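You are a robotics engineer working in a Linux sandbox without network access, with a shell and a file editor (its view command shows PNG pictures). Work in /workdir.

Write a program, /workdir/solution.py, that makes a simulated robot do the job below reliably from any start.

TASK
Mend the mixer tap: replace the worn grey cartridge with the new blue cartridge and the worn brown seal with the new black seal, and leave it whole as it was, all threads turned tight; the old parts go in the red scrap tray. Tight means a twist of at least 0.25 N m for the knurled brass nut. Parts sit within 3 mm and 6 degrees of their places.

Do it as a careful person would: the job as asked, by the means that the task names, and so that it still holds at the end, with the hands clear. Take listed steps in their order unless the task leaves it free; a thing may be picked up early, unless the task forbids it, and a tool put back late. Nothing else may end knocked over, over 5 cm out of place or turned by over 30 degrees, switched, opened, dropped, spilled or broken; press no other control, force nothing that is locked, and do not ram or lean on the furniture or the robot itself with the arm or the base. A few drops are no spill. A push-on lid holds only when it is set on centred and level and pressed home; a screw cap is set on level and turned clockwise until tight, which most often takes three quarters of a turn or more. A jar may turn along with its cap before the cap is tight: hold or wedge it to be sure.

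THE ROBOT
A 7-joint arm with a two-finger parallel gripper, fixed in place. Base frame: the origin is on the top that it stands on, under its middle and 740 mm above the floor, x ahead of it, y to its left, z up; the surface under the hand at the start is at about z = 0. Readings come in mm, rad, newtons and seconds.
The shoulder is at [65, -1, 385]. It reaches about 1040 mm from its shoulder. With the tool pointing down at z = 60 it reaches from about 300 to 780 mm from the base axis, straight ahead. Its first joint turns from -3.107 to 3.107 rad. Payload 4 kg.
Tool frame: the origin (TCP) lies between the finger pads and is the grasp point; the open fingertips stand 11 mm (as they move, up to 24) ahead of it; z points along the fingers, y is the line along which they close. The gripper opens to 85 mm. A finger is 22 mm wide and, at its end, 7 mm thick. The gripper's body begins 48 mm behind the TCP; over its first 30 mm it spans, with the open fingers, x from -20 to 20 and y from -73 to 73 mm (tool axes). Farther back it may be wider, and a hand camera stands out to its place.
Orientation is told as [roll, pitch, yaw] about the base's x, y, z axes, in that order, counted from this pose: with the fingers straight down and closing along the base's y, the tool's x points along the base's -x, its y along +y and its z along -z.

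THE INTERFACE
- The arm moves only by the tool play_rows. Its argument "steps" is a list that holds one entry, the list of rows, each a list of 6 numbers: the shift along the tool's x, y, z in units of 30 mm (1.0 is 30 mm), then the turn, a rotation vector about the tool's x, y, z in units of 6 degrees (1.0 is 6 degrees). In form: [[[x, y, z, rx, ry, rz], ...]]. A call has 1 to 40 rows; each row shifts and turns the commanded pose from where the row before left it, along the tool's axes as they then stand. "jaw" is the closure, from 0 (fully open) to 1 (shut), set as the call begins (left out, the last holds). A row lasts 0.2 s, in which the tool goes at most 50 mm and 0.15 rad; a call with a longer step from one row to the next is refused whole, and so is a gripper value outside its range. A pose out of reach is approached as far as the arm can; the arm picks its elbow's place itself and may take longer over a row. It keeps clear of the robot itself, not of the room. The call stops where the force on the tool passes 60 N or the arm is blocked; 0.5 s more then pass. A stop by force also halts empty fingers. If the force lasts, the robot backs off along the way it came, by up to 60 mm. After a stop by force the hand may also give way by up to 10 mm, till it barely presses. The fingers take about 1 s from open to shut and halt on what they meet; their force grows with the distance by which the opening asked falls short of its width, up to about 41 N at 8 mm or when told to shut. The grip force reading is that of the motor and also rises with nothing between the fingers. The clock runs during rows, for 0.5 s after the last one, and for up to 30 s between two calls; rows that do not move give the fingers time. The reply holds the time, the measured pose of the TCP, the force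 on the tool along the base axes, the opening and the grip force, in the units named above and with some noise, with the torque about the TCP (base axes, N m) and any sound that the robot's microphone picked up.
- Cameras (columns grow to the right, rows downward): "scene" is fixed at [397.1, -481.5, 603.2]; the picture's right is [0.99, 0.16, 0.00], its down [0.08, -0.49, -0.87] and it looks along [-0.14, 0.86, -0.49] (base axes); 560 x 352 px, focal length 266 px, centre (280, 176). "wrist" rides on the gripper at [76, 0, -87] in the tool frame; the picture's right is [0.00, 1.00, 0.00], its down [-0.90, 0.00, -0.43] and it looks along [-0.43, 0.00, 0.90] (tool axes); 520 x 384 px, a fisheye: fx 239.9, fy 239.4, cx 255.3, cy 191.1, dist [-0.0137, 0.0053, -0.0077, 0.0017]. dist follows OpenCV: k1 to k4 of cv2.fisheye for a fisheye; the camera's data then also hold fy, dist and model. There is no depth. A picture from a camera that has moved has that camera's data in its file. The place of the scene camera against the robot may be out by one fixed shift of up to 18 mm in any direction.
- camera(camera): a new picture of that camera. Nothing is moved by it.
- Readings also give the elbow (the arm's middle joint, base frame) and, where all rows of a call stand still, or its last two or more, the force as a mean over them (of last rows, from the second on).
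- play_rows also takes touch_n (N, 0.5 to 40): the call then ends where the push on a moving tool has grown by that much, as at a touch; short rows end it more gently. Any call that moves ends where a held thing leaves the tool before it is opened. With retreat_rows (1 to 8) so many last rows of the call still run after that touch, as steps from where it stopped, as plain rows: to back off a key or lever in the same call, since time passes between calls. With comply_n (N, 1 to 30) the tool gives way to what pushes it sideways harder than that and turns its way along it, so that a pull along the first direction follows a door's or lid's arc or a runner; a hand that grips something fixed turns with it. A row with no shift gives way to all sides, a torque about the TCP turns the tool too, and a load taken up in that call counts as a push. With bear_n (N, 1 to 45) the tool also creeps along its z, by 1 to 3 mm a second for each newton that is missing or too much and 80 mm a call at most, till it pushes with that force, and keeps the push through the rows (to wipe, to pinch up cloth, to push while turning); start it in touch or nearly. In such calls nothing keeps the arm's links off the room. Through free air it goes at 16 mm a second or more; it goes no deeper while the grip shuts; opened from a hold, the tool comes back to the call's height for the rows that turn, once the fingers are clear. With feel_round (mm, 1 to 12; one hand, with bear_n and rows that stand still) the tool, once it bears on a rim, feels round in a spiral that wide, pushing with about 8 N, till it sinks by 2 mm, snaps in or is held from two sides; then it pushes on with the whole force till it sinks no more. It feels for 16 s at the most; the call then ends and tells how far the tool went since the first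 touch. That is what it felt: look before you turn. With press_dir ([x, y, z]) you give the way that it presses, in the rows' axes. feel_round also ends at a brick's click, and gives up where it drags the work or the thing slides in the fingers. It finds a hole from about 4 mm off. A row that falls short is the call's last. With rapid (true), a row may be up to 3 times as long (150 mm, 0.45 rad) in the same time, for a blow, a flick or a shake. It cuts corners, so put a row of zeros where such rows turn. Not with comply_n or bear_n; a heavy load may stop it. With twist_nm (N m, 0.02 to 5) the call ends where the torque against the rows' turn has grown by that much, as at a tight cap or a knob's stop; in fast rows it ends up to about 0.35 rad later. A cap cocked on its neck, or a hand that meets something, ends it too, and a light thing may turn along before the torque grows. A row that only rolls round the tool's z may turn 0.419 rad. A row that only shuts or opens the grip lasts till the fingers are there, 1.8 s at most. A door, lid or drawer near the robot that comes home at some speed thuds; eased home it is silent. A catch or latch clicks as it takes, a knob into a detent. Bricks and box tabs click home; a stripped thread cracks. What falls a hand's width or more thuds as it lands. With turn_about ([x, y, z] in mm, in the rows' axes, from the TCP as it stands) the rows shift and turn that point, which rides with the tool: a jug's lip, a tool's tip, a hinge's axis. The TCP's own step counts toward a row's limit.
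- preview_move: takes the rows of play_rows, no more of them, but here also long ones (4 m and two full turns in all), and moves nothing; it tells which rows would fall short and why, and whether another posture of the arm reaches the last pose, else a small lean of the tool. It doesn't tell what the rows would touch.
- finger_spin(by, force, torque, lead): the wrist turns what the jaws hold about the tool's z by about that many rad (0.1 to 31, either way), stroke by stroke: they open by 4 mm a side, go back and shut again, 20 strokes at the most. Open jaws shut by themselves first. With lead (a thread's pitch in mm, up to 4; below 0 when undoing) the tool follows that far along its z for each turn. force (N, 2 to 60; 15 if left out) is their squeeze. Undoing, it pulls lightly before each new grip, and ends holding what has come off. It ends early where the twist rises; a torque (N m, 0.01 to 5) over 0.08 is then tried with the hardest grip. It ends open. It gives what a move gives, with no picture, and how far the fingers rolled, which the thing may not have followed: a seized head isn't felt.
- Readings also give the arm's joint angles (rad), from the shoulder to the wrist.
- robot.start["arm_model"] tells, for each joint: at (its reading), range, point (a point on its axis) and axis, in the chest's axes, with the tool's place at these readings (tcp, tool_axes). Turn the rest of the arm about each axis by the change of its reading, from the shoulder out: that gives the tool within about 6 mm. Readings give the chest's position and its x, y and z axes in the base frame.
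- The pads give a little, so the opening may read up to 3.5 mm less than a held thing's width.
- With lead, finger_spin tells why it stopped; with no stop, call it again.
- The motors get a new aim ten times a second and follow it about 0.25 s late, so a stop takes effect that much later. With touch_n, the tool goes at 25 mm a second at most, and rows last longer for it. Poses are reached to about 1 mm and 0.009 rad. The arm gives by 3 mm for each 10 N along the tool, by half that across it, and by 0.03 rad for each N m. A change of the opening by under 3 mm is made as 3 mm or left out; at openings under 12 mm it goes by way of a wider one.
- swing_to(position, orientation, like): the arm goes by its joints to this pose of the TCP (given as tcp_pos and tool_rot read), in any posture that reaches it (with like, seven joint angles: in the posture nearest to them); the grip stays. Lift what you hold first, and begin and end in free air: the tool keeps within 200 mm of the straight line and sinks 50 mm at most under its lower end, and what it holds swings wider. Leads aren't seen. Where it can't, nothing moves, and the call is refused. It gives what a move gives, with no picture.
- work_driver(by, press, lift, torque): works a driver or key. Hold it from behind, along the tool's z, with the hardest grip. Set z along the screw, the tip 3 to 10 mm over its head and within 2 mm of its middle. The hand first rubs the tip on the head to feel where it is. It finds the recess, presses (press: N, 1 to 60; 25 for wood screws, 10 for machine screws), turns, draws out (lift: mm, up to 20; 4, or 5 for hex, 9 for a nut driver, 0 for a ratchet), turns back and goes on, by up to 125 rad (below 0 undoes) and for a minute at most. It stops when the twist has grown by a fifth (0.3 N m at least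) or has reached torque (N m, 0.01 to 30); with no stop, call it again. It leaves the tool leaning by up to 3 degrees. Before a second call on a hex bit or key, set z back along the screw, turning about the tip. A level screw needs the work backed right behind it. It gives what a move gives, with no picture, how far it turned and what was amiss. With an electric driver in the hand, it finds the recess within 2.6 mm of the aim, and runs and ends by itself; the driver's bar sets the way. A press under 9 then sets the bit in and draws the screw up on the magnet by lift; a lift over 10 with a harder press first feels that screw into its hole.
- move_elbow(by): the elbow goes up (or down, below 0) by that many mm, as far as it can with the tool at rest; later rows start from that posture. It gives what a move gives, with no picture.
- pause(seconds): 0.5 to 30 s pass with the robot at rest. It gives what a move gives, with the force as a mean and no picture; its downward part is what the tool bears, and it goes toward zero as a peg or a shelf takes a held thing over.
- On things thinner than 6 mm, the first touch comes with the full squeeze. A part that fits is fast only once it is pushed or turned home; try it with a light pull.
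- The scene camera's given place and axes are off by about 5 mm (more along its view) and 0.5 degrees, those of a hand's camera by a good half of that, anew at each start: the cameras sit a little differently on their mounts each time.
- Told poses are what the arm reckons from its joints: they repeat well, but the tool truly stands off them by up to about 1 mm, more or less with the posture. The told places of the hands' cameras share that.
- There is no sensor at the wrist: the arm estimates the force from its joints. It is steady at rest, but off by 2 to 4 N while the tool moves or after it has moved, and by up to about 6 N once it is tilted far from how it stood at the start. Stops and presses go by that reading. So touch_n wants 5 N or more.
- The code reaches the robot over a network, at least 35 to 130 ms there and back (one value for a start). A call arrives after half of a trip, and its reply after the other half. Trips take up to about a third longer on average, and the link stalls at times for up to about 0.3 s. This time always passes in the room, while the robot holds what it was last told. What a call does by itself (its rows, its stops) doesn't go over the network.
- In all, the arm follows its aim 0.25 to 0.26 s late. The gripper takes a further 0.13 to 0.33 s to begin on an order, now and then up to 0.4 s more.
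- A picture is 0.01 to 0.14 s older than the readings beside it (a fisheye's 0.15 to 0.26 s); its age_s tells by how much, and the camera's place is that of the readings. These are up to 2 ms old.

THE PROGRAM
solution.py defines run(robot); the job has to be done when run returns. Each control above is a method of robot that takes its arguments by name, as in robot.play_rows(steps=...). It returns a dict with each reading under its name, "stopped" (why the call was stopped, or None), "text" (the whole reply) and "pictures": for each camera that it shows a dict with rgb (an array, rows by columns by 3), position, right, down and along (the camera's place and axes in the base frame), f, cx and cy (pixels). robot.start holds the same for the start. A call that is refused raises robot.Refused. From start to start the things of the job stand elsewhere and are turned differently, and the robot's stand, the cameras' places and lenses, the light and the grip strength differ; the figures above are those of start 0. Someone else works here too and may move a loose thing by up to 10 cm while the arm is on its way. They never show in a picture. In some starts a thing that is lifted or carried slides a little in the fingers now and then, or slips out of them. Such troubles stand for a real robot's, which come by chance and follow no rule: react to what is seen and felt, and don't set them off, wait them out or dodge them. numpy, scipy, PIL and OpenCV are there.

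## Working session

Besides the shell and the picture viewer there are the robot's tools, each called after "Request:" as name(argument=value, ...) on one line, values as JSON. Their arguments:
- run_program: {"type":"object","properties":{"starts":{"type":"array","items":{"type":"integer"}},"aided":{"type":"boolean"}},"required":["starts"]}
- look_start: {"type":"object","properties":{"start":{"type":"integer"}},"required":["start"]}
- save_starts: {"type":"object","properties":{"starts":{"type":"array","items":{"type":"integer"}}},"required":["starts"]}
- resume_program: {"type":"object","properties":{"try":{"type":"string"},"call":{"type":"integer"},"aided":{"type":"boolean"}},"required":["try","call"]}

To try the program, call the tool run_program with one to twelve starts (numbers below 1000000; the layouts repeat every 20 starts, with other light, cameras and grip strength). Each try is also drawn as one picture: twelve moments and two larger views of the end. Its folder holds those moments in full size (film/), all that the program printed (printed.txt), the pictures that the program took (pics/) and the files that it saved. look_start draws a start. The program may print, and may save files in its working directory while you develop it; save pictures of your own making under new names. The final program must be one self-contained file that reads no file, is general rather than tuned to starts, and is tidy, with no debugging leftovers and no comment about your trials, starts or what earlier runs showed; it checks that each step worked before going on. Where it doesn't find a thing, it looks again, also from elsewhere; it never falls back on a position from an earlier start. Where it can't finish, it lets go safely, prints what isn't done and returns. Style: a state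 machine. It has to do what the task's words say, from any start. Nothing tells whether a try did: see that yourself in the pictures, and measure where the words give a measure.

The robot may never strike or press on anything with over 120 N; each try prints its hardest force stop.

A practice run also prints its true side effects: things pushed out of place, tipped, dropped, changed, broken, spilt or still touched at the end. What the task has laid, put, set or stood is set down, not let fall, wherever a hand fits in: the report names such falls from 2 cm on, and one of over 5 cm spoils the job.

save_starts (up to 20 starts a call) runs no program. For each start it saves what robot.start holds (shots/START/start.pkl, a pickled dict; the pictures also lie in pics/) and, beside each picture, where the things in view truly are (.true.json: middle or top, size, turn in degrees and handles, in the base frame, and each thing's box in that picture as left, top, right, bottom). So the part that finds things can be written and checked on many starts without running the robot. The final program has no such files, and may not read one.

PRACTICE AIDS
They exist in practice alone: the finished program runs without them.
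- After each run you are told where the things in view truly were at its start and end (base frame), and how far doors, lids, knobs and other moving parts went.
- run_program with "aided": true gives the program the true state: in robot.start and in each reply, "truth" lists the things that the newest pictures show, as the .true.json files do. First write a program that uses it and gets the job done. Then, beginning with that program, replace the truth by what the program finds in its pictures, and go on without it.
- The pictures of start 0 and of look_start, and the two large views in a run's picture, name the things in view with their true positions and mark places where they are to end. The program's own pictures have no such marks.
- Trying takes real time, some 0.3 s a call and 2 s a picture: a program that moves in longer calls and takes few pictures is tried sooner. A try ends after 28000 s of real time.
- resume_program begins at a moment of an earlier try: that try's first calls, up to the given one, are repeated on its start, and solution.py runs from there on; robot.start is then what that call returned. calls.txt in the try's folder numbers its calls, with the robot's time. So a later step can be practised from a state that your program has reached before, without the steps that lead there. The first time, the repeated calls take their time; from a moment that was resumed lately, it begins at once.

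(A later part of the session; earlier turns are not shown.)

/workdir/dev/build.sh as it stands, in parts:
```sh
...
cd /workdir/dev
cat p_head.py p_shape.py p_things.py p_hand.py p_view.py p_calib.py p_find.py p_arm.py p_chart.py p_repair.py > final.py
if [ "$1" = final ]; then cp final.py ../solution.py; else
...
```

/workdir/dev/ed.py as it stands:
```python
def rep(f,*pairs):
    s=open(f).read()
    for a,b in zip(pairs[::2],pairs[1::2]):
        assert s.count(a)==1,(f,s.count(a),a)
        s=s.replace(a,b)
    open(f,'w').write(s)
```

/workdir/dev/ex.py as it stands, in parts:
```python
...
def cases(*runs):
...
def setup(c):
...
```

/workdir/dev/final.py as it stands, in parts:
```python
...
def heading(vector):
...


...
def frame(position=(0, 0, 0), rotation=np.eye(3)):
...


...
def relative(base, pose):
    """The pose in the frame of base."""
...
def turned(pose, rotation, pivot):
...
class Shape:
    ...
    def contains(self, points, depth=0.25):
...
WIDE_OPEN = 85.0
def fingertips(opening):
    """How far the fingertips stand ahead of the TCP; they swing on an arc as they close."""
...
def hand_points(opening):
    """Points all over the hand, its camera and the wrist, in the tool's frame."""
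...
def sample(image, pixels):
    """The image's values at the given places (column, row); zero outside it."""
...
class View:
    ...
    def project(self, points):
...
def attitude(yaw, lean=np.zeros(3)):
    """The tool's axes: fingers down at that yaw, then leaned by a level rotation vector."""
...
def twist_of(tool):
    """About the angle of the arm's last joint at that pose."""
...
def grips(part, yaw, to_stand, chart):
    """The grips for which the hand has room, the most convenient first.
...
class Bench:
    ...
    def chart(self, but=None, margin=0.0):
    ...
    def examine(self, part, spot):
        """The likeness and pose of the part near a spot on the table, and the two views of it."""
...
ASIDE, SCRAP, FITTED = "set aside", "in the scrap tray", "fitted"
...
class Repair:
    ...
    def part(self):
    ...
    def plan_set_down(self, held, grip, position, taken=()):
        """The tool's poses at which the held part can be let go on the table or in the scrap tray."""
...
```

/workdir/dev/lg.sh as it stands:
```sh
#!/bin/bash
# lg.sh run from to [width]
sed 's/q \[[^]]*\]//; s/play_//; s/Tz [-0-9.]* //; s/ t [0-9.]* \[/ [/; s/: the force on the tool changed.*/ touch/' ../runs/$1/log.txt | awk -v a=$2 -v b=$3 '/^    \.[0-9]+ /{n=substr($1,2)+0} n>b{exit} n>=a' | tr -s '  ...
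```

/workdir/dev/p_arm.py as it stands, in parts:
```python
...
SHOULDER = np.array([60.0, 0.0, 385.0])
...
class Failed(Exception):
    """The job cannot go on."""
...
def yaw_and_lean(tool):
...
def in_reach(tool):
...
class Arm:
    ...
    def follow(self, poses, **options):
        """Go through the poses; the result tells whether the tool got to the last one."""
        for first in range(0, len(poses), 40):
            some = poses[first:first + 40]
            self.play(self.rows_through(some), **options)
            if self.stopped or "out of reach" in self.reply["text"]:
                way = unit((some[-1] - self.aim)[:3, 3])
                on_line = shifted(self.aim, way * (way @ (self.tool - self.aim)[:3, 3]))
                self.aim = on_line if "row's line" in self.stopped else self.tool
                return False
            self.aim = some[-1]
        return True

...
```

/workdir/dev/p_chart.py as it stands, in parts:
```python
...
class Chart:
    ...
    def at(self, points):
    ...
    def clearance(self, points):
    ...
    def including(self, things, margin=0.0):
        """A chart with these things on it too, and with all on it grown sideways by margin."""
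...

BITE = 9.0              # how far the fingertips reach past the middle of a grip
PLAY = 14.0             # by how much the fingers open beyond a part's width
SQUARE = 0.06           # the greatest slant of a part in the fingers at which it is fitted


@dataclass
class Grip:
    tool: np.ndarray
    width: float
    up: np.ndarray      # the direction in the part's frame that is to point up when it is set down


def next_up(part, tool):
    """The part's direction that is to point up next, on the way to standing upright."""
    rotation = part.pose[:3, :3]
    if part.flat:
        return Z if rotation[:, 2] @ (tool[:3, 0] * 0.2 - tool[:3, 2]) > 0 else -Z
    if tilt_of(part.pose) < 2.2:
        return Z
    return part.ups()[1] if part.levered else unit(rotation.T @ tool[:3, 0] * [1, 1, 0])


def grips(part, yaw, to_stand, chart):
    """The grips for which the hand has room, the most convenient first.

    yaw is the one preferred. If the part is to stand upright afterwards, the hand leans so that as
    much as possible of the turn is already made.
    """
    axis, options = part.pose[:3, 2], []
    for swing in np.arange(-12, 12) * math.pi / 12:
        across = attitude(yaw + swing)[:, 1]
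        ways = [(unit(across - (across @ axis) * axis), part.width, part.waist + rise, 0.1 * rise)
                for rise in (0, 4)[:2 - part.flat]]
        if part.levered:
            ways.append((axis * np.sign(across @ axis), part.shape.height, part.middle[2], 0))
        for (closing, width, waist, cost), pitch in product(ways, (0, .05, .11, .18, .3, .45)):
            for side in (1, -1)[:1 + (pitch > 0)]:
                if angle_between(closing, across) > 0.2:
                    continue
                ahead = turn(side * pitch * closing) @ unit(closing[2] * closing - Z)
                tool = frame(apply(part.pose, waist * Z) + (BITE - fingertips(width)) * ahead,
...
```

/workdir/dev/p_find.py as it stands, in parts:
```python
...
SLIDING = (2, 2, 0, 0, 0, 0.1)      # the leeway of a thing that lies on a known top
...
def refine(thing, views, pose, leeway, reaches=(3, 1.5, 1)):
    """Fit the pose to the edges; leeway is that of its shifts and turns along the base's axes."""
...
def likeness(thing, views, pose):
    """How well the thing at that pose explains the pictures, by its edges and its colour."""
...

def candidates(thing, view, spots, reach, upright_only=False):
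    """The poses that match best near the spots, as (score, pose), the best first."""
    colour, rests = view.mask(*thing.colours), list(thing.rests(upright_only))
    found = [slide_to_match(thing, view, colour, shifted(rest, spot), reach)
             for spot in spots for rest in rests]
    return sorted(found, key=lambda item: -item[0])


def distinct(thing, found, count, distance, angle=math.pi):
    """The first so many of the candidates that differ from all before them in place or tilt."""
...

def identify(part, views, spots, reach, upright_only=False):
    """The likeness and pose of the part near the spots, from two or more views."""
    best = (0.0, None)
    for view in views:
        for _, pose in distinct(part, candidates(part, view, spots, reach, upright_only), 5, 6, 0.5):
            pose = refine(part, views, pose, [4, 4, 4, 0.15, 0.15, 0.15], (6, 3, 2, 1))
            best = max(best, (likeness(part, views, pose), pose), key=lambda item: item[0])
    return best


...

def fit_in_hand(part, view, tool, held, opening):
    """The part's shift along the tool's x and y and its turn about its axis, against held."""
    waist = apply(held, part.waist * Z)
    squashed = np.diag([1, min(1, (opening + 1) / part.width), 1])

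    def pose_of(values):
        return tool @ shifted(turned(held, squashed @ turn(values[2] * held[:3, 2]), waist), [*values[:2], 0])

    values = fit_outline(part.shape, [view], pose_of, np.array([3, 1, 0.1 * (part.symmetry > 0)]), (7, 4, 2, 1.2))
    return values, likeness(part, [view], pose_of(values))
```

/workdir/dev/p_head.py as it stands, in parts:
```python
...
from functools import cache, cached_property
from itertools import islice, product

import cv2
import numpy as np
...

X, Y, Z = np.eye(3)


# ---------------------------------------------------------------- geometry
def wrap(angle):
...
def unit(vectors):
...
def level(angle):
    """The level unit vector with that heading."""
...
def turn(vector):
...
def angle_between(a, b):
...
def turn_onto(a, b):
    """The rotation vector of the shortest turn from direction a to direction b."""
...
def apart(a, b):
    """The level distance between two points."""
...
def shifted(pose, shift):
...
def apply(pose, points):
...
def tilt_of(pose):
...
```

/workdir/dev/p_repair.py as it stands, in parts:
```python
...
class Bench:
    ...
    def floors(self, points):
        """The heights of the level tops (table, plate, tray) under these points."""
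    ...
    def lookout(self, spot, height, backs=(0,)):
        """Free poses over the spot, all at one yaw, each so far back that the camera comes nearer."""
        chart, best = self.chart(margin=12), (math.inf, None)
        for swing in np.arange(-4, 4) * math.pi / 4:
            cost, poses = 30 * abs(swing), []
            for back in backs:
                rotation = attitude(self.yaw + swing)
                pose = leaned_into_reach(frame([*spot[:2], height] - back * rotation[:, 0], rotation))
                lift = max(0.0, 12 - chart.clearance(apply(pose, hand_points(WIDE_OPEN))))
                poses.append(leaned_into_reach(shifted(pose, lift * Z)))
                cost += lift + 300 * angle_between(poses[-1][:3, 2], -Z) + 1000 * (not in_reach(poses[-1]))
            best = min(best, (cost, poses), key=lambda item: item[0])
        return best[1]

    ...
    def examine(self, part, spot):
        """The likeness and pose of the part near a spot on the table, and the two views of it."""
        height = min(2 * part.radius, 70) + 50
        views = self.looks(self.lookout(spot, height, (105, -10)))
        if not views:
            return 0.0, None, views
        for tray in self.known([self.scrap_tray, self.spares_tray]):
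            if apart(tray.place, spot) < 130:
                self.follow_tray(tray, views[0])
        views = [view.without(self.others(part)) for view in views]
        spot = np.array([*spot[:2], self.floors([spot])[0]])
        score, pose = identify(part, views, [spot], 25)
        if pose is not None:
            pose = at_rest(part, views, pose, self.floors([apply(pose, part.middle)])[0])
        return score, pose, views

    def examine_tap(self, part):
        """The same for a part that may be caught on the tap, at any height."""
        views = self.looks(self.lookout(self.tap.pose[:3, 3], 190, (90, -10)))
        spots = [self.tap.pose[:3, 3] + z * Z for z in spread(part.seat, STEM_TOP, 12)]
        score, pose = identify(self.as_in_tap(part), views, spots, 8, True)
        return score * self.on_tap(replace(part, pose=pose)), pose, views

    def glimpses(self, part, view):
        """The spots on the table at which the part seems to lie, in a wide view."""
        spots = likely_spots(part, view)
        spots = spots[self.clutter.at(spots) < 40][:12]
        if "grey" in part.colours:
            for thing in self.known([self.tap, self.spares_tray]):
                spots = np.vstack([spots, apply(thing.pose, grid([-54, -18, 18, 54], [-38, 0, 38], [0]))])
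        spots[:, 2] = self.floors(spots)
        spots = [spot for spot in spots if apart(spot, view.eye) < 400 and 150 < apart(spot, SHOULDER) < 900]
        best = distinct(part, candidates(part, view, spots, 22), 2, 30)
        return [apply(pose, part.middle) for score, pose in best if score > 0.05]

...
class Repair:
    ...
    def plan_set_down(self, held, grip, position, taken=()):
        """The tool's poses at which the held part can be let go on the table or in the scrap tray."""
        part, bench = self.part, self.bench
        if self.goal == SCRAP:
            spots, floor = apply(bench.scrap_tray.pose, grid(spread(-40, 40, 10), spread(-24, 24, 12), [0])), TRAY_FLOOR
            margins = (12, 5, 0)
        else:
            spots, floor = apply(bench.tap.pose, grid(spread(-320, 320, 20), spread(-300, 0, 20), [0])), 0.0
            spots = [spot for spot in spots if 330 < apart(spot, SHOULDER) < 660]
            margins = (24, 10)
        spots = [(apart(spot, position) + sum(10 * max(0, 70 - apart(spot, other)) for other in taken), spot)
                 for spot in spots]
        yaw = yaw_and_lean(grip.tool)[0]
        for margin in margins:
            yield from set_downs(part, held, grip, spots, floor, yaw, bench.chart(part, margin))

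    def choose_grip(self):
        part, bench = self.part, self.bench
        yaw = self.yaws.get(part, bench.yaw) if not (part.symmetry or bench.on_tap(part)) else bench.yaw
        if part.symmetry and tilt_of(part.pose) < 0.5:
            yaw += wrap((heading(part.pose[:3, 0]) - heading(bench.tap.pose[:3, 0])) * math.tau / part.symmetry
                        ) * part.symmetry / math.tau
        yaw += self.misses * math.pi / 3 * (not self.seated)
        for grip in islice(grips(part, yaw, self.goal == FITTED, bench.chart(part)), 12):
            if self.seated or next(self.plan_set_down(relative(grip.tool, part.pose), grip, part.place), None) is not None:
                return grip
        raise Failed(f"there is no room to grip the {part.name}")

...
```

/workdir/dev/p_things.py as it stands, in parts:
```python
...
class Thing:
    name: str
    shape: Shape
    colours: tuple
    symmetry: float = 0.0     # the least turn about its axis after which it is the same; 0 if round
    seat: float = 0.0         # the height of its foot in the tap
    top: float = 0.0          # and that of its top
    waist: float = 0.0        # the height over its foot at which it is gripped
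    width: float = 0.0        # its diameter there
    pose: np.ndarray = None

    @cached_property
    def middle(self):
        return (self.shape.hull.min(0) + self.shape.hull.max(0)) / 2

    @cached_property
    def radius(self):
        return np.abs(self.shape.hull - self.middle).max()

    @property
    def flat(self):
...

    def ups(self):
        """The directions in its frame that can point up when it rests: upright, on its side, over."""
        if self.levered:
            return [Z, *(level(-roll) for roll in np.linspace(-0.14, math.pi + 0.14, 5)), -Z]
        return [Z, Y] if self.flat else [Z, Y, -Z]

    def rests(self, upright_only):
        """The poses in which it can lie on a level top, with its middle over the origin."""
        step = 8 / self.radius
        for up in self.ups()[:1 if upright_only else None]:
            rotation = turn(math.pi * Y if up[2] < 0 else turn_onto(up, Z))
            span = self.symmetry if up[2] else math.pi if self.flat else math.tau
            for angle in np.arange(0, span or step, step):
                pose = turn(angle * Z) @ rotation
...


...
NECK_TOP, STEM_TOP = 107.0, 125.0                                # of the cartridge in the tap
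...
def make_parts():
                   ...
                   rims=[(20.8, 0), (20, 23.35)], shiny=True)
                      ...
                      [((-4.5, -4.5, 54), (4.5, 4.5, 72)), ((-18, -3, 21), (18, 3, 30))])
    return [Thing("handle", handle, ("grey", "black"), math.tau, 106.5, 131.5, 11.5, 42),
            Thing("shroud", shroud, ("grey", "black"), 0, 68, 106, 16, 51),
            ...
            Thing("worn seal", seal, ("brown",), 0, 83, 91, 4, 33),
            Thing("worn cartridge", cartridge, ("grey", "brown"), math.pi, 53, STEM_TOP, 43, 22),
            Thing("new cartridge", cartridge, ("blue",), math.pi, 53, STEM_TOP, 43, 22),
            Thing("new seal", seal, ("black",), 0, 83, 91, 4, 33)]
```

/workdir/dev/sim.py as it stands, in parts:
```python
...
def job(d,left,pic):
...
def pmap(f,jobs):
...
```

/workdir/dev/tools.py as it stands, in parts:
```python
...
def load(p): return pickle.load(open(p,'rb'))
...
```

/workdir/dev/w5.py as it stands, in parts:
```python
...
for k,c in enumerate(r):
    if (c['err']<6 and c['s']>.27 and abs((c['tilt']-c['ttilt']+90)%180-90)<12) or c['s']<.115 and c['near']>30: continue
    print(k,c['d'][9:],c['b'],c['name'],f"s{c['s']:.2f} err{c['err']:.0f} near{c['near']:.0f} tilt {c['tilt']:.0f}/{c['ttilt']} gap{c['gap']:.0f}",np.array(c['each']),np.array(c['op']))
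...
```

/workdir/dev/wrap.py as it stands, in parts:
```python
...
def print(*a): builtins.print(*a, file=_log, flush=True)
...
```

View /tmp/a.png

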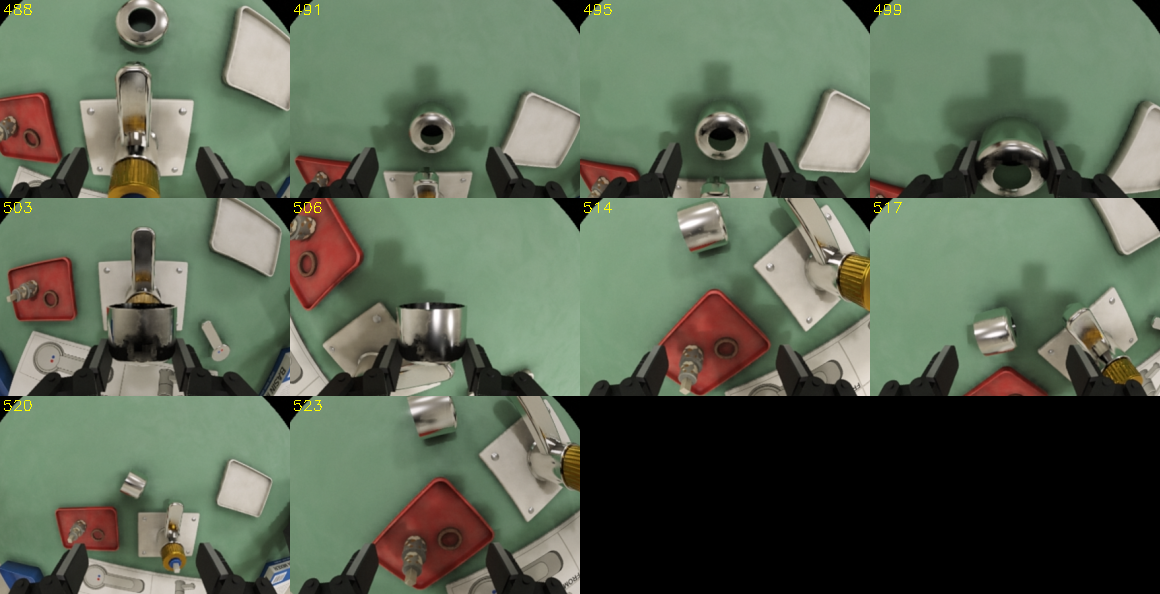

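```bash
cd /workdir/dev; ls /tmp/r.pkl; cat > x2.py <<'E'
from ex import *
r=pickle.load(open('/tmp/r.pkl','rb'))
for d in ('029_start1','029_start19','029_start0','029_start14'):
    c=[c for c in r if c['d']==d][-1]; R,part,vs,spot,T=setup(c); b=R.bench; b.examine(part,spot); part.pose=c['pose']
    print(d,part.name,c['s'],c['err'],c['tilt'],c['ttilt'],c['gap'],relative(b.tap.pose,part.pose)[:3,2:].T, T['centre']-part.place)
    gs=list(grips(part,b.yaw,R.goal==FITTED,b.chart(part))); print(len(gs))
    for g in gs[:12]: print('  ',relative(g.tool,part.pose)[:3,2:].T.ravel(), len(list(islice(R.plan_set_down(relative(g.tool,part.pose),g,part.place),3))))
E
python x2.py; ./lg.sh 029_start1 615 700 | grep -v '^ \.' | tail -32
```

```text
/tmp/r.pkl
029_start1 shroud 0.2767700085706971 3.546927765419369 91.7627455987832 90 -4.0517504665942745 [[ -0.87  -0.5   -0.03]
 [ 89.77 -96.83  22.39]] [ 0.94 -1.23  3.19]
0
LOCATE [shroud] call 623 t 977.5
 T [117.2 48.2 24. ] tilt 164 yaw -172.0 [-2.0, 51.0]
 T [117.2 48.2 24. ] tilt 164 yaw -172.0 [-2.0, 51.0]
 L[follow_tray] scrap tray 0.30 <[210.5 -22.8 0. ] tilt 0 yaw -6>
 follow_tray(scrap tray) -> 0.53 p630 0.1s
 examine(shroud) -> (0.32 <[112.7 49.7 39.9] tilt 172 yaw -179>) p630 0.8s
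 truth - mine [ 1.9 -1.7 3. ] tilt 164 yaw -172.0 -177
TAKE [shroud] call 630 t 985.0
 choose_grip() -> Grip<[113.5 55.3 34.9] tilt 153 yaw 86> w51 up[-0. 1. 0.] p630 0.3s
 T [117.2 48.2 24. ] tilt 164 yaw -172.0 [-2.0, 51.0]
 L[take] shroud 0.11 <[112.7 48.4 39.9] tilt 172 yaw 175>
LIFT [shroud] call 636 t 998.4
SET_DOWN [shroud] call 636 t 998.4
 preview None
 T [ 101.2 -139.4 76. ] tilt 155 yaw -144.0 [47.0, 105.0]
 is_bare True 0.00 open 0.93 p640
RELEASE [shroud] call 642 t 1007.8
LOCATE [shroud] call 644 t 1010.5
 T [ 74.2 -107.5 25. ] tilt 90 yaw -152.0 [-10.0, 60.0]
 T [ 74.2 -107.5 25. ] tilt 90 yaw -152.0 [-10.0, 60.0]
 examine(shroud) -> (0.27 <[ 89.9 -96.8 21.4] tilt 90 yaw -62>) p651 0.7s
 T [ 74.2 -107.5 25. ] tilt 90 yaw -152.0 [-10.0, 60.0]
 T [ 74.2 -107.5 25. ] tilt 90 yaw -152.0 [-10.0, 60.0]
 T [ 74.2 -107.5 25. ] tilt 90 yaw -152.0 [-10.0, 60.0]
 examine(shroud) -> (0.28 <[ 89.8 -96.8 22.6] tilt 92 yaw -60>) p660 0.8s
 truth - mine [ 1. -1.3 3. ] tilt 90 yaw -152.0 -58
TAKE [shroud] call 660 t 1031.1
Stopped: there is no room to grip the shroud.
LET_GO [shroud] call 660 t 1031.1
WITHDRAW [shroud] call 660 t 1031.1
REPORT [shroud] call 661 t 1034.1
Not done: shroud fitted; handle fitted.Traceback (most recent call last):
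  File "/workdir/dev/x2.py", line 5, in <module>
    print(d,part.name,c['s'],c['err'],c['tilt'],c['ttilt'],c['gap'],relative(b.tap.pose,part.pose)[:3,2:].T, T['centre']-part.place)
                                                                                                             ~^^^^^^^^^^
TypeError: 'NoneType' object is not subscriptable
```

```bash
cd /workdir/dev; nproc; python - <<'E'
from ex import *
for r in range(18,30):
    try:
        c=cases(f'{r:03d}'); print(r,len(c),sum(x['rec'] for x in c),len(glob.glob(f'../runs/{r:03d}_start*/state*.pkl')),len(glob.glob(f'../runs/{r:03d}_start*/clutter.npy')))
    except Exception as e: print(r,e)
r=pickle.load(open('/tmp/r.pkl','rb'))
c=[c for c in r if c['d']=='029_start1'][-1]; R,part,vs,spot,T=setup(c); part.pose=c['pose']
ax=part.pose[:3,2]; t=frame(part.place,attitude(heading(-ax))); print(twist_of(t))
S=load('../shots/0/start.pkl'); print([j['range'] for j in S['arm_model']['joints']] if 'joints' in S['arm_model'] else S['arm_model'].keys())
print(len(hand_points(50)))
E
df -h /workdir | tail -1
```

```text
2
18 0 0 0 0
19 0 0 0 0
20 26 0 21 4
21 [Errno 2] No such file or directory: '../runs/021_start1/log.txt'
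22 175 1 144 12
23 0 0 12 12
24 46 0 41 4
25 137 6 71 8
26 4 0 5 0
27 117 6 120 8
28 0 0 0 0
29 189 109 112 12
-2.9270870476794872
dict_keys(['at', 'range', 'point', 'axis', 'slides', 'tcp', 'tool_axes'])
2651
/dev/vda        252G  5.6G   76G   7% /
```

```bash
cd /workdir/dev; mkdir -p bak30; cp p_*.py bak30/; python - <<'E'
from ed import rep
rep('p_things.py',
'''    pose: np.ndarray = None

    @cached_property
    def middle''','''    spare_hold: tuple = None  # another place to grip it, as in holds
    pose: np.ndarray = None

    @cached_property
    def middle''',
'''    def ups(self):''','''    def holds(self):
        """Where it can be gripped: cost, point, closing direction (None: any across it) and width."""
        yield 0.0, self.waist * Z, None, self.width
        if not self.flat:
            yield 0.4, (self.waist + 4) * Z, None, self.width
            yield 0.0 if self.levered else 3.0, self.middle[2] * Z, Z, self.shape.height
        if self.spare_hold:
            yield 2.0, *self.spare_hold

    def ups(self):''',
'''math.tau, 106.5, 131.5, 11.5, 42),''','''math.tau, 106.5, 131.5, 11.5, 42, lever),''',
'''("grey", "brown"), math.pi, 53, STEM_TOP, 43, 22),''','''("grey", "brown"), math.pi, 53, STEM_TOP, 43, 22, body),''',
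'''("blue",), math.pi, 53, STEM_TOP, 43, 22),''','''("blue",), math.pi, 53, STEM_TOP, 43, 22, body),''',
'''    return [Thing("handle"''','''    lever, body = (22 * Z - 38 * Y, X, 19.3), (10 * Z, None, 30)
    return [Thing("handle"''')
s=open('p_chart.py').read()
i=s.index('BITE = 9.0')
s=s[:i]+'''BITE = 9.0              # how far the fingertips reach past the middle of a grip
PLAY = 14.0             # by how much the fingers open beyond a part's width, where there is room
SQUARE = 0.06           # the greatest slant of a part in the fingers at which it is fitted


@dataclass
class Grip:
    tool: np.ndarray
    point: np.ndarray   # in the part's frame
    width: float
    up: np.ndarray      # the direction in the part's frame that is to point up when it is set down
    play: float = PLAY

    @property
    def opening(self):
        return min(self.width + self.play, WIDE_OPEN)


def next_up(part, tool):
    """The part's direction that is to point up next, on the way to standing upright."""
    rotation = part.pose[:3, :3]
    if part.flat:
        return Z if rotation[:, 2] @ (tool[:3, 0] * 0.2 - tool[:3, 2]) > 0 else -Z
    if tilt_of(part.pose) < 2.2:
        return Z
    return part.ups()[1] if part.levered else unit(rotation.T @ tool[:3, 0] * [1, 1, 0])


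def all_grips(part, yaw, to_stand):
    """The grips with their costs, whether the hand has room or not.

    yaw is the one preferred. If the part is to stand upright afterwards, the hand leans so that as
    much as possible of the turn is already made; grips that can only shift the part cost more.
    """
    rotation, axis = part.pose[:3, :3], part.pose[:3, 2]
    pitches = (0, .05, -.05, .11, -.11, .18, -.18, .3, -.3, .45, -.45)
    for swing, (cost, point, way, width) in product(np.arange(-12, 12) * math.pi / 12, part.holds()):
        across = attitude(yaw + swing)[:, 1]
        closing = unit(across - (across @ axis) * axis if way is None
                       else rotation @ way * (across @ rotation @ way))
        if closing @ across < 0.9 or abs(wrap(heading(closing) - heading(across))) > 0.14:
            continue
        for pitch in pitches:
            ahead = turn(pitch * closing) @ unit(closing[2] * closing - Z)
            tool = frame(apply(part.pose, point) + (BITE - fingertips(width)) * ahead,
                         np.column_stack([np.cross(closing, ahead), closing, ahead]))
            for extra, up in [(20, rotation[2]), (0, next_up(part, tool))][:1 + to_stand]:
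                slant = angle_between(-ahead, rotation @ up)
                if slant < 0.5 or tool[:3, 0] @ rotation @ up > 0.3:
                    yield cost + extra + 8 * slant + 0.5 * abs(swing), Grip(tool, point, width, up)


def grips(part, yaw, to_stand, chart):
    """The grips for which the hand has room, the most convenient first."""
    makeshifts = ((0, PLAY, 7, 0), (0.9, PLAY / 2, 7, 0), (4, PLAY / 2, 3, 0),
                  (6, PLAY / 2, 3, 6), (6, PLAY / 2, 3, -6))
    options = [(cost + extra, grip, *rest) for cost, grip in all_grips(part, yaw, to_stand)
               if in_reach(grip.tool) for extra, *rest in makeshifts]
    for _, grip, play, least_bite, aside in sorted(options, key=first):
        grip = replace(grip, tool=grip.tool @ frame(aside * X), play=play)
        hand = np.vstack([hand_points(grip.width + 3), hand_points(grip.opening + play / 5)])
        lift = max(0.0, 0.7 - chart.clearance(apply(grip.tool, hand)))
        grip.tool = shifted(grip.tool, lift * grip.tool[:3, 2] / grip.tool[2, 2])
        if (BITE - lift >= least_bite / (2.5 if part.flat else 1)
                and chart.clearance(apply(grip.tool, hand)) > 0
                and not part.shape.contains(apply(relative(part.pose, grip.tool), hand), 0).any()):
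            yield grip


def set_downs(part, held, grip, spots, floor, chart):
    """The tool's poses that put the held part down on one of the spots, the most convenient first.

    Where grip.up cannot be brought quite upright, the part tips the rest of the way by itself. A part
    that is laid on its side has to point a way from which the hand can stand it up.
    """
    body, yaw = apply(held, part.shape.hull), yaw_and_lean(grip.tool)[0]
    hand = np.vstack([hand_points(grip.width), hand_points(min(grip.width + PLAY + 6, WIDE_OPEN))])
    options = []
    for swing in np.arange(-6, 6) * math.pi / 6:
        lean = turn_onto(attitude(yaw + swing) @ held[:3, :3] @ grip.up, Z)
        needed = np.linalg.norm(lean)
        for angle in {min(needed, most) for most in (1.2, 1.05, 0.9)}:
            rotation = attitude(yaw + swing, unit(lean) * angle)
            lowest = (body @ rotation[2]).min()
            gap = max(0.0, lowest + 0.7 - (hand @ rotation[2]).min())
            if needed - angle < (0.75 if part.radius < 30 or part.levered else 0.4) and gap < 14:
                offset = [*-(rotation @ apply(held, part.middle))[:2], floor + gap - lowest]
                extra = 20 * abs(swing) + 400 * (needed - angle) + 10 * gap
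                options += [(cost + extra, rotation, spot + offset) for cost, spot in spots]
    for _, rotation, position in sorted(options, key=first):
        tool = frame(position, rotation)
        next_tool = frame(position, attitude(heading(-rotation @ held[:3, 2])))
        if (in_reach(tool) and (abs(grip.up[2]) > 0.7 or abs(twist_of(next_tool)) < 2.2)
                and chart.clearance(apply(tool, body)) > -0.5 < chart.clearance(apply(tool, hand))):
            yield tool


def drags(part, yaw, chart):
    """The poses with the shut fingertips on the part, each with the shift that best frees the part."""
    body, hand = apply(part.pose, part.shape.hull), hand_points(4)
    crowded = chart.including([], 20)
    tops = sorted(body[body[:, 2] > body[:, 2].max() - 1.5], key=lambda top: apart(top, part.place))

    def hindrance(shift):
        blocked = sum((chart.at(body + share * shift) > body[:, 2] + 1).mean() for share in (.2, .5, 1))
        return 5 * blocked + (crowded.at(body + shift) > 8).mean()

    shifts = sorted((35 * level(angle) for angle in np.arange(16) * math.pi / 8), key=hindrance)
    for top, swing, pitch in product(tops[::4], np.arange(12) * math.pi / 6, (0, 0.3, -0.3)):
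        tool = frame(top, attitude(yaw + swing) @ turn(pitch * Y))
        tool = tool @ frame(11 * np.sign(pitch) * X - fingertips(0) * Z)
        for shift in shifts[:3]:
            poses = [shifted(tool, share * shift) for share in (0, 0.5, 1)]
            if all(in_reach(pose) and chart.clearance(apply(pose, hand)) > 0 for pose in poses):
                yield tool, shift
'''
open('p_chart.py','w').write(s)
rep('p_head.py','from itertools import islice, product\n','from itertools import islice, product\nfrom operator import itemgetter\n','X, Y, Z = np.eye(3)\n','X, Y, Z = np.eye(3)\nfirst = itemgetter(0)\n')
rep('p_arm.py','''for first in range(0, len(poses), 40):
            some = poses[first:first + 40]''','''for start in range(0, len(poses), 40):
            some = poses[start:start + 40]''')
rep('p_repair.py','''        yaw = yaw_and_lean(grip.tool)[0]
        for margin in margins:
            yield from set_downs(part, held, grip, spots, floor, yaw, bench.chart(part, margin))''','''        for margin in margins:
            chart = bench.chart(part, margin)
            free = [(cost, spot) for cost, spot in spots if chart.at(spot) <= floor]
            yield from set_downs(part, held, grip, free, floor, chart)''',
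'''        for grip in islice(grips(part, yaw, self.goal == FITTED, bench.chart(part)), 12):
            if self.seated or next(self.plan_set_down(relative(grip.tool, part.pose), grip, part.place), None) is not None:
                return grip
        raise Failed(f"there is no room to grip the {part.name}")''','''        for grip in grips(part, yaw, self.goal == FITTED, bench.chart(part)):
            plans = self.plan_set_down(relative(grip.tool, part.pose), grip, part.place)
            if self.seated or next(plans, None) is not None:
                return grip
        return None''')
E
sed -i 's/key=lambda item: item\[0\]/key=first/' p_*.py
cat > x3.py <<'E'
# coverage of the grip planner over random resting poses
from sim import *
import random
runs=[d[8:] for d in sorted(glob.glob('../runs/027_start*'))]
def f(k):
    rng=random.Random(k); d=rng.choice(runs); left=rng.choice([10,9,8,7,6,5,4,3]); pic=int(os.path.basename(glob.glob(f'../runs/{d}/p*.pkl')[0])[1:-4])
    R=job(d,left,pic); b=R.bench; part=R.part; ch=b.chart(part); rests=list(part.rests(False))
    ups=sorted({tuple(r[2,:3].round(2)) for r in rests}); up=rng.choice(ups if not part.flat or rng.random()<.2 else [(0,0,1)]); rest=rng.choice([r for r in rests if np.allclose(r[2,:3],up,atol=.02)])
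    def ok(p):
        pose=shifted(rest,p+b.floors([p])[0]*Z); return pose if ch.clearance(apply(pose,part.shape.skin))>-.3 else None
    while True:
        p=apply(b.tap.pose,[rng.uniform(-260,260),rng.uniform(-220,110),0])
        if ok(p) is not None: break
    w=level(rng.uniform(0,7))
    for _ in range(rng.choice([0,50])):
        if ok(p+w) is None: break
        p=p+w
    part.pose=ok(p); t=time.time(); g=R.choose_grip(); t=time.time()-t
    kind='none' if g is None else ('shift' if R.goal==FITTED and abs(g.up@part.pose[2,:3])>.99 and g.up[2]<.9 and not (part.flat and abs(g.up[2])>.9) else 'ok')+('' if g.play==PLAY else '-tight')+('' if g.width==part.width else '-other')
    if g is None: t1=time.time(); kind='drag' if next(drags(part,b.yaw,ch),None) else 'NONE'; t+=time.time()-t1
    return k,d,part.name,round(math.degrees(tilt_of(part.pose))),kind,t,apply(np.linalg.inv(b.tap.pose),p)[:2],apart(p,SHOULDER)
if __name__=='__main__':
    r=pmap(f,range(400)); from collections import Counter
    for n in sorted({(x[2],x[3]) for x in r}): print(n,dict(Counter(x[4] for x in r if (x[2],x[3])==n)),'t %.1f'%max(x[5] for x in r if (x[2],x[3])==n))
    for x in r:
        if x[4] in('NONE','drag'): print(x)
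E
time python x3.py
```

```text
('handle', 0) {'ok': 7} t 0.2
('handle', 90) {'ok-tight': 16, 'shift-other': 16, 'ok-other': 5, 'drag': 1} t 0.2
('handle', 180) {'ok': 6, 'ok-tight': 2, 'shift-tight': 1} t 0.6
('new cartridge', 0) {'ok': 16} t 0.2
('new cartridge', 90) {'ok-other': 2, 'ok': 10, 'ok-tight': 4, 'shift': 2, 'drag': 1, 'shift-other': 1} t 0.9
('new cartridge', 180) {'ok-other': 16} t 0.4
('new seal', 0) {'ok': 37, 'ok-tight': 7} t 0.2
('new seal', 90) {'drag': 4, 'ok': 2} t 0.1
('nut', 0) {'ok': 14} t 0.2
('nut', 90) {'ok': 11, 'shift': 1, 'shift-other': 2} t 0.1
('nut', 180) {'ok': 18} t 0.4
('pressure ring', 0) {'ok-tight': 10, 'ok': 30, 'drag': 2} t 0.4
('pressure ring', 90) {'ok': 2, 'ok-tight': 1, 'drag': 3} t 0.1
('shroud', 0) {'ok': 19} t 0.2
('shroud', 90) {'ok': 11, 'shift': 5, 'ok-tight': 1} t 0.2
('shroud', 180) {'ok': 16} t 0.3
('worn cartridge', 0) {'ok': 21} t 0.2
('worn cartridge', 90) {'ok': 16} t 0.1
('worn cartridge', 180) {'ok-other': 12} t 0.3
('worn seal', 0) {'ok': 42, 'ok-tight': 6} t 0.2
('worn seal', 90) {'ok': 1} t 0.0
(22, '027_start12', 'new seal', 90, 'drag', 0.0996551513671875, array([-224.65,  124.14]), 471.38828412209574)
(55, '027_start11', 'new seal', 90, 'drag', 0.05350685119628906, array([-216.94, -158.2 ]), 263.62040557481987)
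(118, '027_start12', 'pressure ring', 90, 'drag', 0.06670713424682617, array([ 36.04, -49.43]), 544.7517077919056)
(164, '027_start11', 'pressure ring', 0, 'drag', 0.3725550174713135, array([-186.41, -148.12]), 295.74797863343116)
(192, '027_start16', 'pressure ring', 90, 'drag', 0.04488563537597656, array([-75.02, -92.08]), 423.6315667725056)
(208, '027_start15', 'new seal', 90, 'drag', 0.06265807151794434, array([21.53, 59.58]), 485.0632128219052)
(225, '027_start13', 'new cartridge', 90, 'drag', 0.08226275444030762, array([216.66,  11.54]), 720.7352041362711)
(292, '027_start12', 'pressure ring', 90, 'drag', 0.02873682975769043, array([274.88, -75.62]), 758.9384967545916)
(307, '027_start15', 'pressure ring', 0, 'drag', 0.11283445358276367, array([-249.73,  -92.04]), 193.3879716167603)
(324, '027_start12', 'handle', 90, 'drag', 0.18289613723754883, array([-142.52,   82.7 ]), 483.90094506546876)
(336, '027_start10', 'new seal', 90, 'drag', 0.028528213500976562, array([250.33,  65.84]), 776.1844154936788)
real	0m37.318s
user	1m12.655s
sys	0m1.179s
```

```bash
cd /workdir/dev; python - <<'E'
s=open('x3.py').read()
i=s.index('    part.pose=ok(p)'); j=s.index("if __name__")
s=s[:i]+'''    part.pose=ok(p); seq=[]; tl=round(math.degrees(tilt_of(part.pose))); tm=0; roll=round(heading(part.pose[2,:3]),1) if part.levered else 0
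    if dbg: return R,part
    for _ in range(7):
        t=time.time(); g=R.choose_grip(); tm=max(tm,time.time()-t)
        if g is None: seq.append('drag' if next(drags(part,b.yaw,ch),None) else 'NONE'); break
        held=relative(g.tool,part.pose)
        if R.goal!=FITTED or ((held[:3, :3] @ g.up)[2] < -math.cos(SQUARE) and (g.up[2]>.9 or part.flat and g.up[2]<-.9) and g.width==part.width): break
        tool=next(R.plan_set_down(held,g,part.place)); pose=tool@held; pose=turned(pose,turn(turn_onto(pose[:3,:3]@g.up,Z)),apply(pose,part.middle)); part.pose=shifted(pose,-apply(pose,part.shape.hull)[:,2].min()*Z)
        seq.append(f'{g.width:.0f}>{math.degrees(tilt_of(part.pose)):.0f}')
    return k,d,part.name,(tl,roll),' '.join(seq),tm,apply(np.linalg.inv(b.tap.pose),p)[:2],apart(p,SHOULDER)
'''+s[j:]
s=s.replace('def f(k):','def f(k,dbg=0):').replace("        if x[4] in('NONE','drag'): print(x)","        if 'NONE' in x[4] or x[4].count('>')>4: print(x[:5])")
open('x3.py','w').write(s)
E
python x3.py; python - <<'E'
from x3 import *
R,part=f(192,1); b=R.bench
a=list(all_grips(part,b.yaw,True)); print(len(a), part.pose); print(len(list(grips(part,b.yaw,True,b.chart(part)))))
E
```

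```text
('handle', (0, 0.0)) {'': 7} t 0.2
('handle', (90, -2.4)) {'25>90 25>90 25>90 25>90 25>90 25>90 25>90': 2, '42>0': 1} t 0.2
('handle', (90, -1.6)) {'19>90 19>0': 3, '19>0': 5} t 0.2
('handle', (90, -0.7)) {'25>90 25>90 25>90 25>90 25>90 25>90 25>90': 6, '42>0': 3, '25>90 42>0': 1} t 0.2
('handle', (90, 0.1)) {'42>0': 4, '25>90 42>0': 3} t 0.2
('handle', (90, 3.0)) {'42>0': 8, 'drag': 1, '25>90 42>0': 1} t 0.2
('handle', (180, 3.1)) {'42>90 42>0': 8, '42>180 42>90 42>0': 1} t 0.5
('new cartridge', (0, 0)) {'': 15, '22>0': 1} t 0.2
('new cartridge', (90, 0)) {'30>0': 2, '22>0': 14, '22>90 22>0': 2, 'drag': 1, '72>90 22>0': 1} t 0.9
('new cartridge', (180, 0)) {'30>90 22>0': 15, '30>90 30>0': 1} t 0.4
('new seal', (0, 0)) {'': 37, '33>0': 7} t 0.2
('new seal', (90, 0)) {'drag': 4, '33>180 drag': 1, '33>0': 1} t 0.4
('nut', (0, 0)) {'': 13, '45>0': 1} t 0.2
('nut', (90, 0)) {'45>0': 11, '45>90 45>0': 1, '32>90 45>0': 2} t 0.2
('nut', (180, 0)) {'45>90 45>0': 18} t 0.3
('pressure ring', (0, 0)) {'': 35, '35>0': 5, 'drag': 2} t 0.4
('pressure ring', (90, 0)) {'35>180': 1, '35>0': 2, 'drag': 3} t 0.1
('shroud', (0, 0)) {'': 17, '51>0': 2} t 0.2
('shroud', (90, 0)) {'51>0': 12, '51>90 51>0': 5} t 0.2
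('shroud', (180, 0)) {'51>90 51>0': 16} t 0.3
('worn cartridge', (0, 0)) {'': 21} t 0.2
('worn cartridge', (90, 0)) {'': 16} t 0.1
('worn cartridge', (180, 0)) {'': 12} t 0.3
('worn seal', (0, 0)) {'': 48} t 0.2
('worn seal', (90, 0)) {'': 1} t 0.0
(56, '027_start10', 'handle', (90, -0.7), '25>90 25>90 25>90 25>90 25>90 25>90 25>90')
(126, '027_start10', 'handle', (90, -2.4), '25>90 25>90 25>90 25>90 25>90 25>90 25>90')
(141, '027_start10', 'handle', (90, -2.4), '25>90 25>90 25>90 25>90 25>90 25>90 25>90')
(173, '027_start16', 'handle', (90, -0.7), '25>90 25>90 25>90 25>90 25>90 25>90 25>90')
(236, '027_start16', 'handle', (90, -0.7), '25>90 25>90 25>90 25>90 25>90 25>90 25>90')
(280, '027_start15', 'handle', (90, -0.7), '25>90 25>90 25>90 25>90 25>90 25>90 25>90')
(347, '027_start16', 'handle', (90, -0.7), '25>90 25>90 25>90 25>90 25>90 25>90 25>90')
(366, '027_start11', 'handle', (90, -0.7), '25>90 25>90 25>90 25>90 25>90 25>90 25>90')
40 [[   0.19   -0.      0.98  442.3 ]
 [   0.98    0.     -0.19 -174.46]
 [   0.      1.      0.     17.4 ]
 [   0.      0.      0.      1.  ]]
0
```

```bash
cd /workdir/dev; python - <<'E'
from ed import rep
rep('p_chart.py','''                    yield cost + extra + 8 * slant + 0.5 * abs(swing), Grip(tool, point, width, up)''','''                    extra += 8 * slant + (slant > SQUARE) + 0.5 * abs(swing)
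                    yield cost + extra, Grip(tool, point, width, up)''')
rep('p_things.py','''    def rests(self, upright_only):
        """The poses in which it can lie on a level top, with its middle over the origin."""
        step = 8 / self.radius
        for up in self.ups()[:1 if upright_only else None]:
            rotation = turn(math.pi * Y if up[2] < 0 else turn_onto(up, Z))
            span = self.symmetry if up[2] else math.pi if self.flat else math.tau
''','''    def leans(self):
        """The same for when it leans on something."""
        tilts = [0.7] if self.flat else [-0.4, 0.4, -2.7, 2.7] if self.levered else [0.5, 1.15, 2.0, 2.65]
        return [turn(-tilt * X) @ Z for tilt in tilts]

    def rests(self, ups):
        """Its poses on a level top with these directions up, and with its middle over the origin."""
        step = 8 / self.radius
        for up in ups:
            rotation = turn(math.pi * Y if up[2] == -1 else turn_onto(up, Z))
            span = self.symmetry if abs(up[2]) == 1 else math.tau
''')
rep('p_find.py','''def candidates(thing, view, spots, reach, upright_only=False):''','''def candidates(thing, view, spots, reach, ups=(Z,)):''','list(thing.rests(upright_only))','list(thing.rests(ups))')
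s=open('p_find.py').read()
i=s.index('def identify'); j=s.index('def fit_in_hand')
s=s[:i]+'''def certainty(part, views, pose):
    """The likeness, but low unless every view that could show the part does so, and enough could."""
    scores = [max(likeness(part, [view], pose), 0.02) for view in views]
    shares = [sample(view.open, view.project(apply(pose, part.shape.hull))).mean() for view in views]
    missing = max(1.0 - sum(shares), 0.0)
    return math.exp(np.average(np.log([*scores, 0.02]), weights=[*shares, missing]))


def identify(part, views, spots, reach, ups, floor_at=None):
    """The certainty and pose of the part near the spots, from two or more views."""
    best = (0.0, None)
    for view in views:
        for _, pose in distinct(part, candidates(part, view, spots, reach, ups), 6, 6, 0.6):
            pose = refine(part, views, pose, [4, 4, 4, 0.15, 0.15, 0.15], (6, 3, 2, 1))
            if floor_at:
                best = max(best, at_rest(part, views, pose, floor_at(apply(pose, part.middle))), key=first)
            else:
                best = max(best, (certainty(part, views, pose), pose), key=first)
    return best


def at_rest(part, views, pose, floor):
    """The certainty and pose of the part as it lies: squarely on a top of that height, or else so."""
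    up, hull = pose[2, :3], part.shape.hull
    rest = min([Z, -Z, unit(up * [1, 1, 0])], key=lambda way: angle_between(way, up))
    square = turned(pose, turn(turn_onto(pose[:3, :3] @ rest, Z)), apply(pose, part.middle))
    square = shifted(square, (floor - apply(square, hull)[:, 2].min()) * Z)
    square = refine(part, views, square, SLIDING)
    lowest = apply(pose, hull)[:, 2].min()
    doubt = np.interp(lowest, [-5, -1, floor + 4, floor + 20], [0.5, 0.87, 0.87, 0.6])
    return max((certainty(part, views, square), square),
               (certainty(part, views, pose) * doubt, pose), key=first)


'''+s[j:]
open('p_find.py','w').write(s)
rep('p_repair.py','''        score, pose = identify(part, views, [spot], 25)
        if pose is not None:
            pose = at_rest(part, views, pose, self.floors([apply(pose, part.middle)])[0])
''','''        score, pose = identify(part, views, [spot], 25, part.ups() + part.leans(), lambda p: self.floors([p])[0])
''','spots, 8, True)','spots, 8, [Z])','spots, 22), 2, 30)','spots, 22, part.ups()), 2, 30)')
import re
s=open('p_repair.py').read(); s=re.sub(r'(\d\d|reach), True\)',r'\1)',s); open('p_repair.py','w').write(s)
E
grep -n "True)" p_repair.py; sed -i "s/if (c\['err'\]<6 and c\['s'\]>.27 and abs((c\['tilt'\]-c\['ttilt'\]+90)%180-90)<12) or c\['s'\]<.115 and/if (c['err']<4 and c['s']>.2 and abs((c['tilt']-c['ttilt']+90)%180-90)<8) or c['s']<.09 and/" w5.py; time python w5.py
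```

```text
469:            arm.jaws(part.width - SQUASH if part.soft and not bench.on_tap(part) else 0, True)
489:        self.arm.jaws(0, True)
533:        arm.jaws(0, True)
5 1 217 worn seal s0.15 err1 near38 tilt 90/90 gap0 [0.11 0.2 ] [0.87 0.77]
19 14 89 shroud s0.10 err201 near201 tilt 90/180 gap0 [0.17 0.06] [0.51 0.67]
29 19 152 nut s0.39 err999 near999 tilt 180/None gap0 [0.3  0.51] [0.9  0.87]
31 19 225 worn seal s0.33 err999 near999 tilt 0/None gap0 [0.36 0.31] [1. 1.]
32 19 256 worn cartridge s0.29 err999 near999 tilt 90/None gap0 [0.31 0.26] [0.89 0.91]
36 2 255 worn cartridge s0.18 err1 near1 tilt 90/90 gap-0 [0.2  0.15] [0.96 0.99]
37 2 261 worn cartridge s0.10 err59 near48 tilt 153/90 gap4 [0.14 0.09] [1. 1.]
38 2 274 worn cartridge s0.12 err558 near565 tilt 180/90 gap-0 [0.16 0.09] [1. 1.]
40 2 290 worn cartridge s0.15 err64 near70 tilt 180/90 gap0 [0.12 0.19] [1. 1.]
42 2 305 worn cartridge s0.11 err43 near48 tilt 180/90 gap0 [0.15 0.07] [1. 1.]
44 2 323 worn cartridge s0.09 err38 near40 tilt 90/90 gap0 [0.05 0.18] [0.85 1.  ]
45 2 333 worn cartridge s0.13 err999 near999 tilt 178/None gap2 [0.18 0.13] [1. 1.]
47 3 88 shroud s0.15 err6 near9 tilt 113/90 gap-4 [0.18 0.34] [0.92 0.93]
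49 3 202 pressure ring s0.12 err64 near59 tilt 0/0 gap-0 [0.18 0.08] [1. 1.]
50 5 56 handle s0.09 err276 near247 tilt 90/90 gap0 [0.16 0.05] [1. 1.]
51 5 65 handle s0.15 err300 near302 tilt 90/90 gap0 [0.15 0.14] [1. 1.]
52 5 82 handle s0.11 err155 near157 tilt 91/90 gap-3 [0.18 0.09] [0.71 0.42]
53 5 91 handle s0.10 err267 near265 tilt 180/90 gap0 [0.07 0.16] [0.69 0.71]
54 5 97 handle s0.10 err273 near281 tilt 180/90 gap0 [0.04 0.23] [0.74 0.71]
55 5 106 handle s0.09 err114 near91 tilt 90/90 gap0 [0.26 0.03] [0.58 0.89]
56 5 112 handle s0.12 err194 near211 tilt 90/90 gap0 [0.15 0.09] [0.89 0.74]
60 5 148 handle s0.10 err227 near220 tilt 158/90 gap2 [0.09 0.14] [0.58 0.81]
62 5 302 worn seal s0.33 err0 near1 tilt 42/137 gap-3 [0.39 0.35] [0.75 0.61]
64 5 326 worn seal s0.29 err0 near17 tilt 41/137 gap-3 [0.34 0.32] [0.69 0.58]
66 5 373 worn seal s0.25 err1 near3 tilt 43/129 gap-4 [0.29 0.28] [0.68 0.57]
67 6 82 shroud s0.45 err999 near999 tilt 180/None gap0 [0.59 0.35] [1. 1.]
70 6 211 worn seal s0.37 err999 near999 tilt 0/None gap0 [0.37 0.37] [1. 1.]
75 7 149 nut s0.07 err53 near16 tilt 90/12 gap-8 [0.01 0.26] [0.41 0.66]
78 7 252 worn cartridge s0.19 err2 near1 tilt 0/0 gap-0 [0.2  0.18] [1. 1.]
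82 7 288 worn cartridge s0.14 err999 near999 tilt 90/None gap0 [0.16 0.13] [1. 1.]
84 7 310 worn cartridge s0.10 err522 near522 tilt 90/0 gap0 [0.1  0.09] [1. 1.]
88 7 513 nut s0.10 err2 near1 tilt 0/0 gap0 [0.   0.54] [1. 1.]
91 8 187 pressure ring s0.09 err108 near122 tilt 41/0 gap-1 [0.04 0.18] [0.62 1.  ]
94 8 501 shroud s0.50 err999 near999 tilt 180/None gap-0 [0.53 0.47] [0.83 1.  ]
95 8 524 shroud s0.18 err6 near2 tilt 90/90 gap-0 [0.23 0.15] [1. 1.]
99 9 182 pressure ring s0.10 err121 near128 tilt 90/180 gap0 [0.03 0.17] [0.62 1.  ]
100 9 191 pressure ring s0.13 err134 near136 tilt 90/180 gap0 [0.21 0.06] [0.96 0.5 ]
101 9 197 pressure ring s0.09 err150 near154 tilt 90/180 gap2 [0.13 0.08] [0.99 0.57]
105 9 630 handle s0.14 err112 near102 tilt 90/0 gap0 [0.22 0.09] [0.7  0.49]
106 9 636 handle s0.11 err102 near97 tilt 82/0 gap-4 [0.13 0.13] [0.73 0.72]
real	2m16.024s
user	4m28.760s
sys	0m1.063s
```

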